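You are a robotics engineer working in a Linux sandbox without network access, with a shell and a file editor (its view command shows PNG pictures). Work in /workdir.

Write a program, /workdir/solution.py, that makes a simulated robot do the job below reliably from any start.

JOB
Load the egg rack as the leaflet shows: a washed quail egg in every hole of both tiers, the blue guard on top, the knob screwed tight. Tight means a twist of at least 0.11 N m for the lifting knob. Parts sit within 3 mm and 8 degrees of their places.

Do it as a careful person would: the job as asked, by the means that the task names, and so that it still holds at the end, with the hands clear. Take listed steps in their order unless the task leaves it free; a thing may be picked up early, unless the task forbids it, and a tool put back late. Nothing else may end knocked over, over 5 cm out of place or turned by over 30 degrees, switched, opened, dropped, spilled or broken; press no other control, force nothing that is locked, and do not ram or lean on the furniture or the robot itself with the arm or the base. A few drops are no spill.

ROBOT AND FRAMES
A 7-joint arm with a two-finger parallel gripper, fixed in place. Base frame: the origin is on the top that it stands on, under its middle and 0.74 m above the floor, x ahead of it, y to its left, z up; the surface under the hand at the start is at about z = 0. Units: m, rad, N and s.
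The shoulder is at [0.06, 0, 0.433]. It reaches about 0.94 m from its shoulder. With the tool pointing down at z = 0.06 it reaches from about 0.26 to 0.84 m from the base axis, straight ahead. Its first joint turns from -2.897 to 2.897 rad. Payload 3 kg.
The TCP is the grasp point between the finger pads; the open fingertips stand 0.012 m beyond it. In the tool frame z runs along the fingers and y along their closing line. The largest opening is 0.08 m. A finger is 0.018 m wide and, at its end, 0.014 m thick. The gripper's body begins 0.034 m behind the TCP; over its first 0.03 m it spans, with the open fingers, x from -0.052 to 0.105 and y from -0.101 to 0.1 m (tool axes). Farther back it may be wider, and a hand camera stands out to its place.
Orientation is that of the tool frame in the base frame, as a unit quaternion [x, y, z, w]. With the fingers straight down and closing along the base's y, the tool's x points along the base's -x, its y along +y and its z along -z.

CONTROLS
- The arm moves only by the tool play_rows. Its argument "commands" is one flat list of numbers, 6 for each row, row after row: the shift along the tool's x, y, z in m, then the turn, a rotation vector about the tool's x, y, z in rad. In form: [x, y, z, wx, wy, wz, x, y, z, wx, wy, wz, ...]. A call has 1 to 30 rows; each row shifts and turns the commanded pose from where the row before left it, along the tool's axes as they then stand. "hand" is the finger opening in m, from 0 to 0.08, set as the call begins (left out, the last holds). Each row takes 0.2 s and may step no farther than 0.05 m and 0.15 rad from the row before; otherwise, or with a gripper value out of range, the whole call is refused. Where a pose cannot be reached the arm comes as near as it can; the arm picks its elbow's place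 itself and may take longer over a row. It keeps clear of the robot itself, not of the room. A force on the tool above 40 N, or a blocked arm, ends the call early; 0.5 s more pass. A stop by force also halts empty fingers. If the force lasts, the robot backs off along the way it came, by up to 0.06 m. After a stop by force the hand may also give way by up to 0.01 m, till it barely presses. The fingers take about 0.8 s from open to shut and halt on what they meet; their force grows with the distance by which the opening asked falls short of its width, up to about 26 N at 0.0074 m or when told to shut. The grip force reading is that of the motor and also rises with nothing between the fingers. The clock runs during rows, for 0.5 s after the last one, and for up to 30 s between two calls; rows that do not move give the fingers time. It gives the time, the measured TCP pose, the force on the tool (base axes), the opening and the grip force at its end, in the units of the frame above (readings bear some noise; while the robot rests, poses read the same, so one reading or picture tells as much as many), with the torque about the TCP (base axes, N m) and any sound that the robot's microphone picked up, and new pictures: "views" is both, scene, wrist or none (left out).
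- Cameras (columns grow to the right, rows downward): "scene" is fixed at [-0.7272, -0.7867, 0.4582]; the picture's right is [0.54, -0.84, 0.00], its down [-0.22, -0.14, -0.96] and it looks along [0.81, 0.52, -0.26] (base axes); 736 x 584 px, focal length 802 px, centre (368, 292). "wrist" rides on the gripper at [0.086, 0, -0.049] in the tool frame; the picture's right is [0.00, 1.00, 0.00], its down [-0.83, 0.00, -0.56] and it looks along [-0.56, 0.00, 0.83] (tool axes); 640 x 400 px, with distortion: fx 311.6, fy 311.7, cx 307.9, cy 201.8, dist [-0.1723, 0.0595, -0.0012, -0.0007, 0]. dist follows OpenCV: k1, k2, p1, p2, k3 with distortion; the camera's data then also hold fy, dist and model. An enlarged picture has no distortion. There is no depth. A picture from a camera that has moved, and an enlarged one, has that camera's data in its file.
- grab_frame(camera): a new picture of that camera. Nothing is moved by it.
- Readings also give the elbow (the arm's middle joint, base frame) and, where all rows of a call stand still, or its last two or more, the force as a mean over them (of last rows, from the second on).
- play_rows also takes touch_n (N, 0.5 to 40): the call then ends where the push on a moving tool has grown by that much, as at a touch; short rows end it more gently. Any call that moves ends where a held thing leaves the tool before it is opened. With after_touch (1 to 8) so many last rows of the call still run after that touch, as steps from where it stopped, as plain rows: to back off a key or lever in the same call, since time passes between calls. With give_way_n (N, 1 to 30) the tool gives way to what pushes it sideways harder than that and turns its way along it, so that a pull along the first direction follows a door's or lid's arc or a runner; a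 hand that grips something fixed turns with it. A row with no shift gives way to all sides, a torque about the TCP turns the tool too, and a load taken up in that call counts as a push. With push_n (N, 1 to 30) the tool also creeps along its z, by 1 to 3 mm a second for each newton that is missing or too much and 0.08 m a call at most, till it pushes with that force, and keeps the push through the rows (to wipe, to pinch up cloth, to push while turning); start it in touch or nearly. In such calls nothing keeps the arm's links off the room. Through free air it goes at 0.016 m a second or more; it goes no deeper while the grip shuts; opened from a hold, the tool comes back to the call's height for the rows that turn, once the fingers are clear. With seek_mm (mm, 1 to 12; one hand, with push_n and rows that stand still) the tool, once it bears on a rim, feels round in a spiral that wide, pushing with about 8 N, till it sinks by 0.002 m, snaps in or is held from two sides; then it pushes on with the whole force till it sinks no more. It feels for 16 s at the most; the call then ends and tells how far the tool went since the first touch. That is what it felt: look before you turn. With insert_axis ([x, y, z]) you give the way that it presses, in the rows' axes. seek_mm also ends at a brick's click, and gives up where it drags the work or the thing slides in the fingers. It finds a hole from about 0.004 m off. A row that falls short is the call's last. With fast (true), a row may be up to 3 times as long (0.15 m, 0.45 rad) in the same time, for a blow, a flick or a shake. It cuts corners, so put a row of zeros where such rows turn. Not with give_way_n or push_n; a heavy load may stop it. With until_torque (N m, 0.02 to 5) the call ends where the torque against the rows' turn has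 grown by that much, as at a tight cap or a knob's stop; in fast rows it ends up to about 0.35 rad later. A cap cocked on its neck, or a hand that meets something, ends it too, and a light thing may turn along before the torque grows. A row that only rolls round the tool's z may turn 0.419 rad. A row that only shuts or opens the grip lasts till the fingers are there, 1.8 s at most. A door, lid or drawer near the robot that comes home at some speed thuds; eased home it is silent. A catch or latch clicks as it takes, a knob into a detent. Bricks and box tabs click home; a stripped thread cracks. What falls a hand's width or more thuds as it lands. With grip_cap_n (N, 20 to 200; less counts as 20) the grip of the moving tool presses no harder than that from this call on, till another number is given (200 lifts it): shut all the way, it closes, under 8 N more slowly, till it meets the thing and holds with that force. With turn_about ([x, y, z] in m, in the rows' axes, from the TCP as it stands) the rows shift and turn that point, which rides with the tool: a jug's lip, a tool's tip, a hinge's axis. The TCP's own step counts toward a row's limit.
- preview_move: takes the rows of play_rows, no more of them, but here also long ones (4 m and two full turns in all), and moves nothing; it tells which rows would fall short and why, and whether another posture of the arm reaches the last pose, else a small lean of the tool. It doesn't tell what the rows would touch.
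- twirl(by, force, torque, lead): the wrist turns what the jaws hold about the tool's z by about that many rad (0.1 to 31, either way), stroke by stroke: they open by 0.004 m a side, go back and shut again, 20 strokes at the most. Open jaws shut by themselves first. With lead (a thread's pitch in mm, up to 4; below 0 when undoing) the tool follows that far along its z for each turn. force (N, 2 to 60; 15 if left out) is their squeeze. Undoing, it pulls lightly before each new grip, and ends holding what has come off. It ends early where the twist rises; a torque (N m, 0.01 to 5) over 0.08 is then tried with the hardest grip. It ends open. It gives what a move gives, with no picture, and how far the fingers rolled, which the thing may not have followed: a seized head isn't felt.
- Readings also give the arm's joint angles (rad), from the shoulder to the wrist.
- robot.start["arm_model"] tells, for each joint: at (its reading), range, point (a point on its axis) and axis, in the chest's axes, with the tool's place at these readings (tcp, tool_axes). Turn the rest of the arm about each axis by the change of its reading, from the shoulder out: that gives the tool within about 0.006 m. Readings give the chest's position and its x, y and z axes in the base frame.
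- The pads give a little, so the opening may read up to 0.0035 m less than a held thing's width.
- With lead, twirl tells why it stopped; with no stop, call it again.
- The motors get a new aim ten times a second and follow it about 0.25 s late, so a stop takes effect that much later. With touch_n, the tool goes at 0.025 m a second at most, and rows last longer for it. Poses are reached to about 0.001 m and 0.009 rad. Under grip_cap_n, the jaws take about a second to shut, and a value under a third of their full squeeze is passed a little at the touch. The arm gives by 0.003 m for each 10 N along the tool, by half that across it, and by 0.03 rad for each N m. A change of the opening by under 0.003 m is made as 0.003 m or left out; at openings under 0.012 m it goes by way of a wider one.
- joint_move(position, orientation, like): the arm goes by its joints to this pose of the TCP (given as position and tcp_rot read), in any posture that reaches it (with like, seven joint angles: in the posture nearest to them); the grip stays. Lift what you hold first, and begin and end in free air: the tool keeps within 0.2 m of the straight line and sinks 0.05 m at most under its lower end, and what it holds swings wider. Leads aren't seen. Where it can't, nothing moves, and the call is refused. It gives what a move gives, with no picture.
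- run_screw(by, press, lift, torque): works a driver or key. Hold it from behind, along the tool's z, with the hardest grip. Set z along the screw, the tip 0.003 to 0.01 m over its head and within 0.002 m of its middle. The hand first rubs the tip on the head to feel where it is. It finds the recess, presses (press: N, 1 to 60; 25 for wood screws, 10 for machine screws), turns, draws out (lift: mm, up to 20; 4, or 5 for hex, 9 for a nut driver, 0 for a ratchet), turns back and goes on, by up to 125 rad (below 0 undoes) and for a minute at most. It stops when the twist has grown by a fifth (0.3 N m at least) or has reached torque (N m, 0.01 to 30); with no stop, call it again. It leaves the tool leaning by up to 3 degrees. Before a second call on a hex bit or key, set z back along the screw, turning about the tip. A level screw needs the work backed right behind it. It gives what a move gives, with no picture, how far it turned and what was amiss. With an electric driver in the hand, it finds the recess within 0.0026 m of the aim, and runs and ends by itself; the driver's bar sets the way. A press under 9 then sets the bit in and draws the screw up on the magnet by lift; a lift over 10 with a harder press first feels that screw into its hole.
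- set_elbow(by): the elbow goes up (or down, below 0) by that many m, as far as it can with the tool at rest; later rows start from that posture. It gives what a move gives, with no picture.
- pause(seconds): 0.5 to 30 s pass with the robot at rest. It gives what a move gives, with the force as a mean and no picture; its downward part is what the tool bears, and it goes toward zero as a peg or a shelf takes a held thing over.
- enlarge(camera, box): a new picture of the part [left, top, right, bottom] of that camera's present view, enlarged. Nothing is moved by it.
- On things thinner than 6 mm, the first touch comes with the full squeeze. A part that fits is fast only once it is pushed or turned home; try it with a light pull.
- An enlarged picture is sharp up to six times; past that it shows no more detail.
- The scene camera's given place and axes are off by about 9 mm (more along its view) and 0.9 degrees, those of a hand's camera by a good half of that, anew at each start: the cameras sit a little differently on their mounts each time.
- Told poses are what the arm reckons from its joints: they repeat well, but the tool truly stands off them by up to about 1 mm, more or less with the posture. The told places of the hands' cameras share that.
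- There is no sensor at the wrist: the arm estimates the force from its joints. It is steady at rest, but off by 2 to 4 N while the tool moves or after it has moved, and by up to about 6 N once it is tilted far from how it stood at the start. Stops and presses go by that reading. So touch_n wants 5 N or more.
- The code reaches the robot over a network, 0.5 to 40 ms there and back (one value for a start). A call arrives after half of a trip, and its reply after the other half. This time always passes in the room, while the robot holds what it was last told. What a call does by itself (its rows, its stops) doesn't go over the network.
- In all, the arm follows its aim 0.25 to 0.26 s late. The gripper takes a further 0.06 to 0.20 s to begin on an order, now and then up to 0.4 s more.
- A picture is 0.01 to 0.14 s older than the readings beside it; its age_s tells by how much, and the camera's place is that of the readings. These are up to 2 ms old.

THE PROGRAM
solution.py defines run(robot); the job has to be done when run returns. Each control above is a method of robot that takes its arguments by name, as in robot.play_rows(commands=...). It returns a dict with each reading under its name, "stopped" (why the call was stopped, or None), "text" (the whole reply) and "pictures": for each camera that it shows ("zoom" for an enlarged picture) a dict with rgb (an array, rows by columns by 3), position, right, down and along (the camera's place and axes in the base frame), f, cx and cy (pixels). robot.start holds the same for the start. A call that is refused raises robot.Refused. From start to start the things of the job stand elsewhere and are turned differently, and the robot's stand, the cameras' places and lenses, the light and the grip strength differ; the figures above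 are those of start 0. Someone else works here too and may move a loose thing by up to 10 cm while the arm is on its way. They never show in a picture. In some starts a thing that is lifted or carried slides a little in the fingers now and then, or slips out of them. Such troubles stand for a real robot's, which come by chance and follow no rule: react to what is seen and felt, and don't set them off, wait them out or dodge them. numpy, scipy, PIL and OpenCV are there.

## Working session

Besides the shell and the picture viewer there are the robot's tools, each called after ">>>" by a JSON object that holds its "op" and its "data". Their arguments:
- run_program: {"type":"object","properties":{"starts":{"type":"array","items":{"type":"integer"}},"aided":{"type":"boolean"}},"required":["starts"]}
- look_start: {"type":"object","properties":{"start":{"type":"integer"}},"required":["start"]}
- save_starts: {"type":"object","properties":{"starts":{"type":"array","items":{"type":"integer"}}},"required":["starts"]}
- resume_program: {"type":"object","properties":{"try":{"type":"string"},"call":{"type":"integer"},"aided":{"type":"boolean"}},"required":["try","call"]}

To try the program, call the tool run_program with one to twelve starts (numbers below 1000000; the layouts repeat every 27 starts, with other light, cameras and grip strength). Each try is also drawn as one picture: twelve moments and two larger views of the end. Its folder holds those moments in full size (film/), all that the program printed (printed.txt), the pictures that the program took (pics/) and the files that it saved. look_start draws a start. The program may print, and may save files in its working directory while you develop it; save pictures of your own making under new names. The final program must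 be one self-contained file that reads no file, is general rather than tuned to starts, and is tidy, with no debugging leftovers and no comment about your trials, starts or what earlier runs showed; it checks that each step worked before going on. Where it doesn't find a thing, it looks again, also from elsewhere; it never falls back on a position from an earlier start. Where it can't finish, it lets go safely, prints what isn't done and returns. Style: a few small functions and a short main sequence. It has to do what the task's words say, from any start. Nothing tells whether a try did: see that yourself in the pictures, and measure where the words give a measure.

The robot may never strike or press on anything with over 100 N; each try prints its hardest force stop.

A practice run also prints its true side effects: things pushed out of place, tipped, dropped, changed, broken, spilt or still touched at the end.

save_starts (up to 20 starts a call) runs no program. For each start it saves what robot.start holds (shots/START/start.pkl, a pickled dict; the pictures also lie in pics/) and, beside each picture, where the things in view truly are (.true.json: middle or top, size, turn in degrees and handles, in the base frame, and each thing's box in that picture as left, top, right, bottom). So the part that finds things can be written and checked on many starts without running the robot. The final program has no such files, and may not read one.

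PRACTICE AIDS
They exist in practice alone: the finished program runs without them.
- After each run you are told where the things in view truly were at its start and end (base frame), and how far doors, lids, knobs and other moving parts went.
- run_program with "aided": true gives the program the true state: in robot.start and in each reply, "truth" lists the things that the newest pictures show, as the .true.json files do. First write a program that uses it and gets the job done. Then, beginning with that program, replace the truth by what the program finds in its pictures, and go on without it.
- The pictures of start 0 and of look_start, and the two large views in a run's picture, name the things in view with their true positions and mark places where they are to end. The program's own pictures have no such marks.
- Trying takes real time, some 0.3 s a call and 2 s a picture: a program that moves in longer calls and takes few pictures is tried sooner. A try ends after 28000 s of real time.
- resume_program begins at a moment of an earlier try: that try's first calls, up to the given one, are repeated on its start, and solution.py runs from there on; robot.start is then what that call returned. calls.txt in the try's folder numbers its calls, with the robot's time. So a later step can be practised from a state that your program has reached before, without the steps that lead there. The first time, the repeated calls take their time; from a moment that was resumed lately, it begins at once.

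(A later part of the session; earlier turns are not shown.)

```bash
cd /workdir && cat src/c_vision.py; cat src/z_debug.py; cat dev/truth_tail.py; cat dev/check_end.py
```

```text
# ---------------------------------------------------------------- seeing

class View:
    """A picture of the hand's camera, with the fingers masked out."""

    def __init__(self, picture, arm, mount):
        self.rgb = picture["rgb"].astype(np.float32)
        self.focal = np.array([picture["f"], picture.get("fy", picture["f"])])
        self.centre = np.array([picture["cx"], picture["cy"]]) - 0.5
        self.lens = picture.get("dist", np.zeros(5))
        self.joints, self.tool, self.camera = arm.joints, arm.pose, arm.pose @ mount
        self.free = np.zeros(self.rgb.shape[:2], np.uint8)
        self.free[3:-3, 3:-3] = 1
        for low, high in finger_boxes(arm.opening) + [[-0.001], [0.001]]:
            self.hide(apply(self.tool, np.stack(np.meshgrid(*zip(low, high)), -1).reshape(-1, 3)))

    def pixels(self, points, camera=None):
        local = apply(inv(self.camera if camera is None else camera), points)
        x, y = np.moveaxis(np.clip(local[..., :2] / np.maximum(local[..., 2:], 1e-3), -3, 3), -1, 0)
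        k1, k2, p1, p2, k3 = self.lens
        r = x * x + y * y
        gain = 1 + r * (k1 + r * (k2 + r * k3))
        return self.centre + self.focal * np.stack([x * gain + 2 * p1 * x * y + p2 * (r + 2 * x * x),
                                                    y * gain + p1 * (r + 2 * y * y) + 2 * p2 * x * y], -1)

    def scale(self, point):
        """Pixels for each metre at this point."""
        return self.focal[0] / np.linalg.norm(point - self.camera[:3, 3])

    def hide(self, points):
        cv2.fillConvexPoly(self.free, cv2.convexHull(np.clip(self.pixels(points), -9e3, 9e3).astype(np.int32)), 0)

    def sample(self, image, pixels):
        return cv2.remap(image, pixels.astype(np.float32), None, cv2.INTER_LINEAR)

    def smoothed(self, sigma):
        return cv2.GaussianBlur(self.rgb, (0, 0), max(0.6, sigma))

    def from_above(self, grid, z):
        """The picture laid on a level grid of points at the height z, and where it is valid."""
        pixels = self.pixels(np.dstack([grid, np.full(grid.shape[:2], z)]))
        cell = np.linalg.norm(grid[0, 1] - grid[0, 0]) * self.scale(np.r_[grid.mean((0, 1)), z])
        valid = cv2.erode(self.sample(self.free, pixels), np.ones((5, 5)))
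        return self.sample(self.smoothed(0.4 * cell), pixels), valid.astype(np.float32)

    def strokes(self, shape, pose):
        """The visible part of a shape's outline: its points, their pixels and their normals."""
        strokes = shape.outline(apply(inv(pose), self.camera[:3, 3]))
        ends = self.pixels(apply(pose, strokes))
        along = ends[:, 1] - ends[:, 0]
        normals = along[:, ::-1] * [-1, 1] / (np.linalg.norm(along, axis=1)[:, None] + 1e-12)
        seen = self.sample(self.free, ends[:, :1])[:, 0] > 0
        return strokes[seen, 0], ends[seen, 0], normals[seen]

    def edges(self, shape, pose, window):
        """For each visible point of the outline, the clearest edge within `window` of it."""
        points, pixels, normals = self.strokes(shape, pose)
        if not len(points):
            return points, pixels, normals, np.zeros(0), 1.0
        reach = max(2.0, window * self.scale(apply(pose, points.mean(0))))
        steps = np.linspace(-reach, reach, 25)
        across = self.sample(self.smoothed(reach / 10), pixels[:, None] + normals[:, None] * steps[:, None])
        slope = np.linalg.norm(across[:, 2:] - across[:, :-2], axis=2)
        inner = slope[:, 1:-1]
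        peaks = inner * (inner >= slope[:, :-2]) * (inner >= slope[:, 2:])
        best = np.argmax(peaks * np.exp(-0.7 * (steps[2:-2] / reach) ** 2), 1)
        before, peak, after = (slope[np.arange(len(best)), best + k] for k in range(3))
        offset = steps[best + 2] + np.clip((before - after) / (before - 2 * peak + after - 1e-6), -1, 1) * reach / 24
        weight = peaks.max(1) / (peaks.max(1) + 1.5)
        return points, pixels + normals * offset[:, None], normals, weight, reach


# The ways in which a thing may differ from a guess: rows of shifts and turns.
LEVEL = np.diag([0.02, 0.02, 0, 0, 0, 0.3])[[0, 1, 5]]
ANY_WAY = np.diag([0.02, 0.02, 0.02, 0.05, 0.05, 0.3])
FINE = (0.002, 0.0015, 0.001, 0.0007, 0.0005)
FAIR_MATCH, SAME_SPECKLES = 0.45, 0.7


def matches(shape, poses, view, blur=0.0003):
    """For each pose, how well the outline runs along the edges in the view: about 0.2 by chance, 1 at best."""
    image = view.smoothed(blur * view.scale(poses[0][:3, 3]))
    slopes = cv2.Sobel(image, -1, 1, 0), cv2.Sobel(image, -1, 0, 1)
    faint = 4 * np.median(np.sum(slopes[0] ** 2 + slopes[1] ** 2, 2)) + 1e-6
    scores = np.zeros(len(poses))
    for k, pose in enumerate(poses):
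        _, pixels, normals = view.strokes(shape, pose)
        if len(pixels):
            x, y = (view.sample(slope, pixels[:, None])[:, 0] for slope in slopes)
            across = np.sum((x * normals[:, :1] + y * normals[:, 1:]) ** 2, 1)
            scores[k] = np.sum(across / (np.sum(x * x + y * y, 1) + faint)) / (len(pixels) + 10)
    return scores


def scan(shape, poses, views, blur):
    """Of the poses, the one that matches the views best."""
    return poses[np.argmax(sum(matches(shape, poses, view, blur) for view in views))]


def fit(shape, pose, views, ways=LEVEL, windows=FINE):
    """Lay the outline on the edges in the views. Gives the pose, and its match in the worst of them."""
    ways = ways * [1, 1, 1, 1, 1, shape.period > 0 or tilt_of(pose) > 1]
    guess, step = pose, np.zeros(len(ways))
    for window in windows:
        edges = [(view, *view.edges(shape, pose, window)) for view in views]

        def misses(step):
            moved = nudged(guess, step @ ways)
            return np.concatenate([np.sum((view.pixels(apply(moved, points)) - pixels) * normals, 1) * weight / reach
                                   for view, points, pixels, normals, weight, reach in edges] + [0.1 * step])

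        step = least_squares(misses, step, loss="cauchy", f_scale=0.2, max_nfev=8).x
        pose = nudged(guess, step @ ways)
    return pose, min(matches(shape, [pose], view)[0] for view in views)


def best_of(fits):
    return max(fits, key=lambda result: result[1])


def speckles(view, pose, directions, turns=np.zeros((1, 3))):
    """For each turn of an egg about its middle: how dark the points of its shell look, and how well each is seen."""
    middle, turns = apply(pose, EGG_MIDDLE), (Rotation.from_rotvec(turns).as_matrix() @ pose[:3, :3]).transpose(0, 2, 1)
    fine, coarse = (view.smoothed(blur * view.scale(middle))[..., 0] + 8 for blur in (0.0004, 0.0025))
    pixels = view.pixels(on_shell(directions) @ turns + middle)
    facing = directions @ turns @ unit(view.camera[:3, 3] - middle)
    return (np.clip(view.sample(np.log(fine / coarse), pixels), -0.4, 0.1),
            np.clip((facing - 0.6) * 4, 0, 1) * view.sample(view.free, pixels))


def skin_of(view, pose):
    """The points of an egg's shell that a view shows, with their speckles."""
    heights = np.linspace(-1, 1, 1500)
    directions = polar(np.sqrt(1 - heights ** 2), np.arange(1500) * 2.4, heights)
    (dark,), (weight,) = speckles(view, pose, directions)
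    return directions[weight > 0], dark[weight > 0], weight[weight > 0]


def agreement(skin, view, pose, turns):
    """For each turn of an egg, how well its speckles agree with those seen before: 1 at best."""
    dark, weight = speckles(view, pose, skin[0], turns)
    weight = weight * skin[2] + 1e-9
    a, b = (x - np.sum(x * weight, 1, keepdims=True) / weight.sum(1, keepdims=True) for x in (dark, skin[1]))
    scores = np.sum(a * b * weight, 1) / np.sqrt(np.sum(a * a * weight, 1) * np.sum(b * b * weight, 1) + 1e-9)
    return scores * np.minimum(1, weight.sum(1) / 100)


def rolled(pose, turn):
    middle = apply(pose, EGG_MIDDLE)
    return frame(middle, turn) @ frame(-middle) @ pose


def follow_speckles(skin, view, pose, most=28):
    """An egg's pose, turned (by about `most` degrees at most) till its speckles agree; and how well they do."""
    for step, count in ((4, most // 4), (2, 3), (1, 3), (0.5, 3), (0.5, 3)):
        turns = np.array(list(product(np.arange(-count, count + 1) * step * DEG, repeat=3)))
        scores = agreement(skin, view, pose, turns)
        pose = fit(EGG, rolled(pose, turns[scores.argmax()]), [view], windows=FINE[1 if step > 2 else 2:])[0]
    log('  speckles', scores.max(), pose) #DBG
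    return pose, scores.max()


def rolled_egg(skin, views, pose):
    """The pose of an egg that may have rolled far: by its outline in the views, and finer by its speckles."""
    pose = fit(EGG, pose, views, ANY_WAY[:3])[0]
    pose, match = best_of(fit(EGG, rolled(pose, polar(tilt * DEG, yaw)), views, ANY_WAY * [1, 1, 1, 6, 6, 1])
                          for tilt, yaw in product((15, 45, 75), YAWS[::4]))
    spins = np.arange(0, 360, 5)[:, None] * DEG * pose[:3, 2]
    pose = rolled(pose, spins[np.argmax(sum(agreement(skin, view, pose, spins) for view in views))])
    log('  far', match, len(views), pose) #DBG
    followed, score = best_of(follow_speckles(skin, view, pose, 8) for view in views)
    return None if match < 0.6 else followed if score > 0.6 else pose


def round_about(pose, span, axes=np.eye(3)[:2]):
    """The pose shifted all over a small square."""
    ticks = np.linspace(-span, span, 13)
    return [shifted(pose, a * axes[0] + b * axes[1]) for a in ticks for b in ticks]


def any_way_up(shape, spot, view):
    """Of the poses in which a part may have come to rest near a spot, the one that fits best; and its match."""
    fits = []
    for tilt in shape.tilts:
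        turns = [frame(turn=yaw * UP) @ frame(turn=(0, tilt * DEG, 0)) for yaw in YAWS[::2 if tilt % 180 else 36]]
        poses = [pose for turn in turns for pose in round_about(shape.resting(spot, turn), 0.011)]
        fits.append(fit(shape, scan(shape, poses, [view], 0.0007), [view], windows=(0.003, 0.003) + FINE))
    log('  ways up', *[f[1] for f in fits]) #DBG
    return best_of(fits)


def propped_up(shape, pose, view):
    """The pose of a disc that may lie with one side on something; and its match."""
    leans = [frame(shape.radius * tilt * UP, polar(tilt, yaw)) for yaw in YAWS[::3] for tilt in (0.07, 0.15, 0.23)]
    poses = [near for lean in leans for near in round_about(pose @ lean, 0.012)[::2]]
    return fit(shape, scan(shape, poses, [view], 0.001), [view], ANY_WAY, (0.004, 0.004, 0.003) + FINE)


def outline_scores(shape, view, grid, yaws):
    """How well the shape's level edges match the picture, for each yaw and point of the grid."""
    cell = np.linalg.norm(grid[0, 1] - grid[0, 0])
    outline = shape.outline(None)
    half = int(np.linalg.norm(outline[..., :2], axis=2).max() / cell) + 3
    levels = outline[:, 0, 2].round(4)
    scores = np.zeros((len(yaws), *grid.shape[:2]), np.float32)
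    for level in np.unique(levels):
        image, valid = view.from_above(grid, shape.rest + level)
        slope = cv2.Sobel(image, -1, 1, 0) + 1j * cv2.Sobel(image, -1, 0, 1)
        field = np.sum(slope ** 2, 2) / (np.sum(abs(slope) ** 2, 2) + 1500) * valid
        field = cv2.GaussianBlur(np.dstack([field.real, field.imag]).astype(np.float32), (0, 0), 0.7)
        field = cv2.copyMakeBorder(field, half, half, half, half, cv2.BORDER_CONSTANT)
        for score, yaw in zip(scores, yaws):
            ends = outline[levels == level, :, :2] @ [1, 1j] * np.exp(1j * yaw) / cell + half * (1 + 1j)
            normal = -np.exp(2j * np.angle(ends[:, 1] - ends[:, 0]))
            pattern = np.zeros((2 * half + 1, 2 * half + 1, 2), np.float32)
            np.add.at(pattern, (np.rint(ends[:, 0].imag).astype(int), np.rint(ends[:, 0].real).astype(int)),
                      np.c_[normal.real, normal.imag])
            score += cv2.matchTemplate(field, pattern, cv2.TM_CCORR) / len(outline)
    return scores


def blot_scores(shape, view, grid):
    """How much the colour at each point of the grid stands out from that on nearly all sides of it."""
    weights, radius, height = shape.blot
    radius /= np.linalg.norm(grid[0, 1] - grid[0, 0])
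    image, valid = view.from_above(grid, shape.rest + height)
    tint = (np.log(image + 12) @ weights).astype(np.float32)
    middle = cv2.GaussianBlur(tint, (0, 0), 0.45 * radius)
    around = np.where(valid, cv2.GaussianBlur(tint, (0, 0), 0.2 * radius), 9)
    sides = [np.roll(around, np.rint(shift[:2]).astype(int), (0, 1))
             for shift in polar(1.75 * radius, np.arange(12) * 30 * DEG)]
    return ((middle - np.sort(sides, 0)[-2]) * valid)[None]


def search(shape, views, middle, span, cell, count=1, yaws=None, taken=()):
    """The best places for a shape within `span` of `middle`, apart from the discs (xy, radius) taken."""
    size = 2.2 * shape.blot[1] if shape.blot else np.linalg.norm(shape.outline(None)[..., :2], axis=2).max()
    ticks = np.arange(-span - size, span + size, cell)
    grid = np.dstack(np.meshgrid(ticks, ticks)) + middle[:2]
    if yaws is None:
        yaws = np.arange(0, shape.period or 1e-6, 5 * DEG)
    scores = np.max([blot_scores(shape, view, grid) if shape.blot else outline_scores(shape, view, grid, yaws)
                     for view in views], 0)
    best, found = scores.max(0) * (abs(grid - middle[:2]).max(2) <= span), []
    for _ in range(count):
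        for xy, radius in taken:
            best[np.linalg.norm(grid - xy, axis=2) < radius] = 0
        at = np.unravel_index(best.argmax(), best.shape)
        if best[at] < shape.least:
            break
        found.append(upright(grid[at], shape.rest, yaws[scores[(slice(None), *at)].argmax()]))
        log('  search', shape.name, float(best[at]), found[-1]) #DBG
        taken = [(grid[at], 0.025 if shape.blot else 0.1)]
    return found


def sight_pads(view, error):
    """The points of the pads' outline and their pixels, in a view whose camera is off by about this error."""
    view = copy(view)
    view.free, view.camera = np.ones_like(view.free), view.camera @ error
    guess = scan(PADS, round_about(view.tool, 0.003, view.camera[:3, :2].T), [view], 0.0005)
    pose, match = fit(PADS, guess, [view], ANY_WAY * [1, 1, 1, 0.1, 0.1, 0.03], FINE[1:])
    points = view.strokes(PADS, pose)[0][:None if match > 0.7 else 0]
    return apply(view.tool, points), view.pixels(apply(pose, points))


def sight_disc(disc, views):
    """For each view that shows the disc clearly: the view, points of the disc's outline, and their pixels."""
    for view in views:
        for pose in search(disc.shape, [view], disc.pose[:3, 3], 0.03, 0.001):
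            pose, match = fit(disc.shape, pose, [view], ANY_WAY, (0.004, 0.004, 0.003) + FINE)
            points = view.strokes(disc.shape, pose)[0]
            log('  calib view', match) #DBG
            if match > 0.75:
                turn = wrapped(yaw_of(disc.pose) - yaw_of(pose), SIXTH) + yaw_of(pose) - yaw_of(disc.pose)
                yield view, apply(frame(turn=-turn * UP), points), view.pixels(apply(pose, points))


def calibrate(arm, disc, views, wide_views):
    """The offsets of the camera's mount and of the joints that make a disc's views agree and show the pads aright."""
    sightings, pads = list(sight_disc(disc, views)), []
    if len(sightings) < 4:
        raise Trouble("too few good views to check the camera by")
    joints = np.array([view.joints for view, _, _ in sightings])

    def misses(x):
        """x holds the mount's shift and turn, the joints' offsets, and the disc's shift and turn."""
        pose, error = nudged(disc.pose, np.r_[x[13:15], 0, 0, 0, x[15]]), frame(x[:3], x[3:6])
        seen = [(view, apply(inv(stray) @ pose, points), pixels, 1)
                for (view, points, pixels), stray in zip(sightings, arm.strays(joints, x[6:13]))] + pads
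        gaps = [(view.pixels(points, view.camera @ error) - pixels).ravel() * weight / view.scale(points[0])
                for view, points, pixels, weight in seen]
        return np.concatenate([*gaps, 1.7 * x[6:13]]) * 1000

    first = least_squares(misses, np.zeros(16), x_scale=0.001)
    log('calib first', np.sqrt(np.mean(first.fun ** 2)), np.sqrt(np.mean(first.fun[:-7] ** 2))) #DBG
    if np.sqrt(np.mean(first.fun[:-7] ** 2)) > 0.6:
        raise Trouble("the views of the " + disc.shape.name + " do not agree")
    for view in wide_views:
        points, pixels = sight_pads(view, frame(first.x[:3], first.x[3:6]))
        pads += [(view, points, pixels, 4)] if len(points) else []
    x = least_squares(misses, first.x, x_scale=0.001).x
    log('calib rms', np.sqrt(np.mean(first.fun[:-7] ** 2)), len(sightings), len(pads), np.sqrt(np.mean(misses(x)[:-7] ** 2)), x[:3] * 1000, x[3:6] / DEG, x[6:13] / DEG) #DBG
    return frame(x[:3], x[3:6]), x[6:13]




import pickle, time, traceback
KEPT, STATE, T0 = [], {}, time.time()
def fmt(x):
    if isinstance(x, np.ndarray) and x.shape == (4, 4):
        return '(%.1f %.1f %.1f y%.1f t%.1f)' % (*x[:3, 3] * 1000, yaw_of(x) / DEG, tilt_of(x) / DEG)
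    if isinstance(x, np.ndarray): return '[' + ' '.join('%.2f' % v for v in x.ravel()) + ']'
    return '%.2f' % x if isinstance(x, float) else str(x)
LINES = []
def log(*a):
    LINES.append('%3d ' % STATE.get('calls', 0) + ' '.join(map(fmt, a)))
def keep(view, picture, bench):
    view.index = len(KEPT)
    KEPT.append(dict(picture=dict(picture, rgb=cv2.imencode('.png', picture['rgb'])[1]), tool=view.tool, joints=view.joints, opening=bench.arm.opening, mount=bench.mount,
                     free=cv2.imencode('.png', view.free)[1], marks=[], call=STATE.get('calls', 0), mounted=[(t.shape.name, t.pose) for t in bench.mounted],
                     held=bench.held and (bench.held.shape.name, bench.held.pose.copy()), truth=STATE.get('truth')))
    STATE['bench'] = bench
def mark(views, thing):
    for v in views: KEPT[v.index]['marks'].append((thing.shape.name, thing.pose.copy()))
    LINES[-1] += ' pic ' + ','.join(str(v.index) for v in views)
class Spy:
    def __init__(s, robot): s.r, s.start, s.Refused = robot, robot.start, robot.Refused
    def __getattr__(s, name):
        def call(**k):
            STATE['calls'] = STATE.get('calls', 0) + 1
            try: reply = getattr(s.r, name)(**k)
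            except s.r.Refused as e:
                log('REFUSED', name, str(e)); raise
            if reply.get('truth'): STATE['truth'] = reply['truth']
            extra = [l for l in reply['text'].split('\n') if l.split(':')[0] not in ('time', 'position', 'tcp_rot', 'wrist_force', 'ft_torque', 'grip_width', 'gripper_force', 'joint angles', 'elbow', 'chest position', 'chest axes', "joints allow a turn about the tool's z of", 'taken', 'every row is in reach', 'mean force') and name not in ('enlarge', 'pause') and not l.startswith('truth')]
            if reply['stopped'] or extra: log('NOTE', name, str(extra or reply['stopped']).replace('the force on the tool changed by as much as was asked', 'touch').split('; the commanded')[0], np.array(reply.get('position', [0])) * 1000)
            if name == 'joint_move' and abs(np.array(reply['joint angles']) - k['like']).max() > 0.25: log('POSTURE', np.array(k['like']), np.array(reply['joint angles']))
            STATE['time'] = reply.get('time', STATE.get('time'))
            return reply
        return call
real_run = run
def run(robot):
    try: real_run(Spy(robot))
    except Exception:
        log(traceback.format_exc()); print(traceback.format_exc()[-120:])
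    b = STATE.get('bench')
    open('log.txt', 'w').write('\n'.join(LINES) + '\n')
    pickle.dump(dict(kept=KEPT, start={k: v for k, v in robot.start.items()}), open('kept.pkl', 'wb'))
    print('mounted', b and len(b.mounted), 'real %.0f s, cpu %.0f s' % (time.time() - T0, time.process_time()))

def truth_line(bench):
    try:
        t = bench.robot.grab_frame(camera='scene')['truth'] + bench.robot.grab_frame(camera='wrist')['truth']
        y = {x['name']: x for x in t}
        a = y['egg rack foot']; b = y.get('lifting knob', dict(centre=[0, 0, 0], yaw=a['yaw']))
        return 'rack %s %s knob %s rel %.0f eggs %s' % (a['centre'][:2], a['yaw'], b['centre'][2], (b['yaw'] - a['yaw']) % 360, max(x['tilt'] for x in t if 'quail' in x['name']))
    except Exception as e: return 'no truth ' + repr(e)

real_stroke = stroke
def stroke(bench, start, angle, **k):
    if bench.turned == 0: log('  TRUTH', truth_line(bench))
    out = real_stroke(bench, start, angle, **k)
    if bench.turned > 37: log('  TRUTH', truth_line(bench))
    return out
import numpy as np
from scipy.spatial.transform import Rotation as R
def run(robot):
    T = robot.grab_frame(camera='scene')['truth'] + robot.grab_frame(camera='wrist')['truth']
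    foot = next(t for t in T if t['name'] == 'egg rack foot'); c = np.array(foot['centre'])
    out = np.arctan2(c[1], c[0] - 0.06)
    home = robot.pause(seconds=0.5)
    for b in (-75, 75, -115, 115):
        yaw = out + np.radians(b)
        rot = R.from_rotvec([0, 0, yaw]) * R.from_rotvec([0, np.pi - 0.25, 0])
        pos = c + [0, 0, -0.02] - 0.52 * rot.apply([-0.56, 0, 0.83]) - rot.apply([0.086, 0, -0.049])
        try:
            robot.joint_move(position=pos.tolist(), orientation=rot.as_quat().tolist())
            T += robot.grab_frame(camera='wrist')['truth']
        except robot.Refused: pass
        eggs = {(int(t['centre'][2] > 0.06), int(round(np.degrees(np.arctan2(*(t['centre'] - c)[1::-1])) - foot['yaw']) / 60 + 12.5) % 6): t for t in T if 'quail' in t['name']}
        if len(eggs) == 12: break
    print('eggs seen', len(eggs), 'tilts', [eggs[k]['tilt'] for k in sorted(eggs)], 'radius mm', [round(1000 * float(f(np.linalg.norm((t['centre'] - c)[:2]) for t in eggs.values())), 1) for f in (min, max)])
    print('others', {(t['name'][:12], t['centre'][2], t['tilt']) for t in T if any(w in t['name'] for w in ('egg tier', 'spacer', 'guard', 'knob'))})
```

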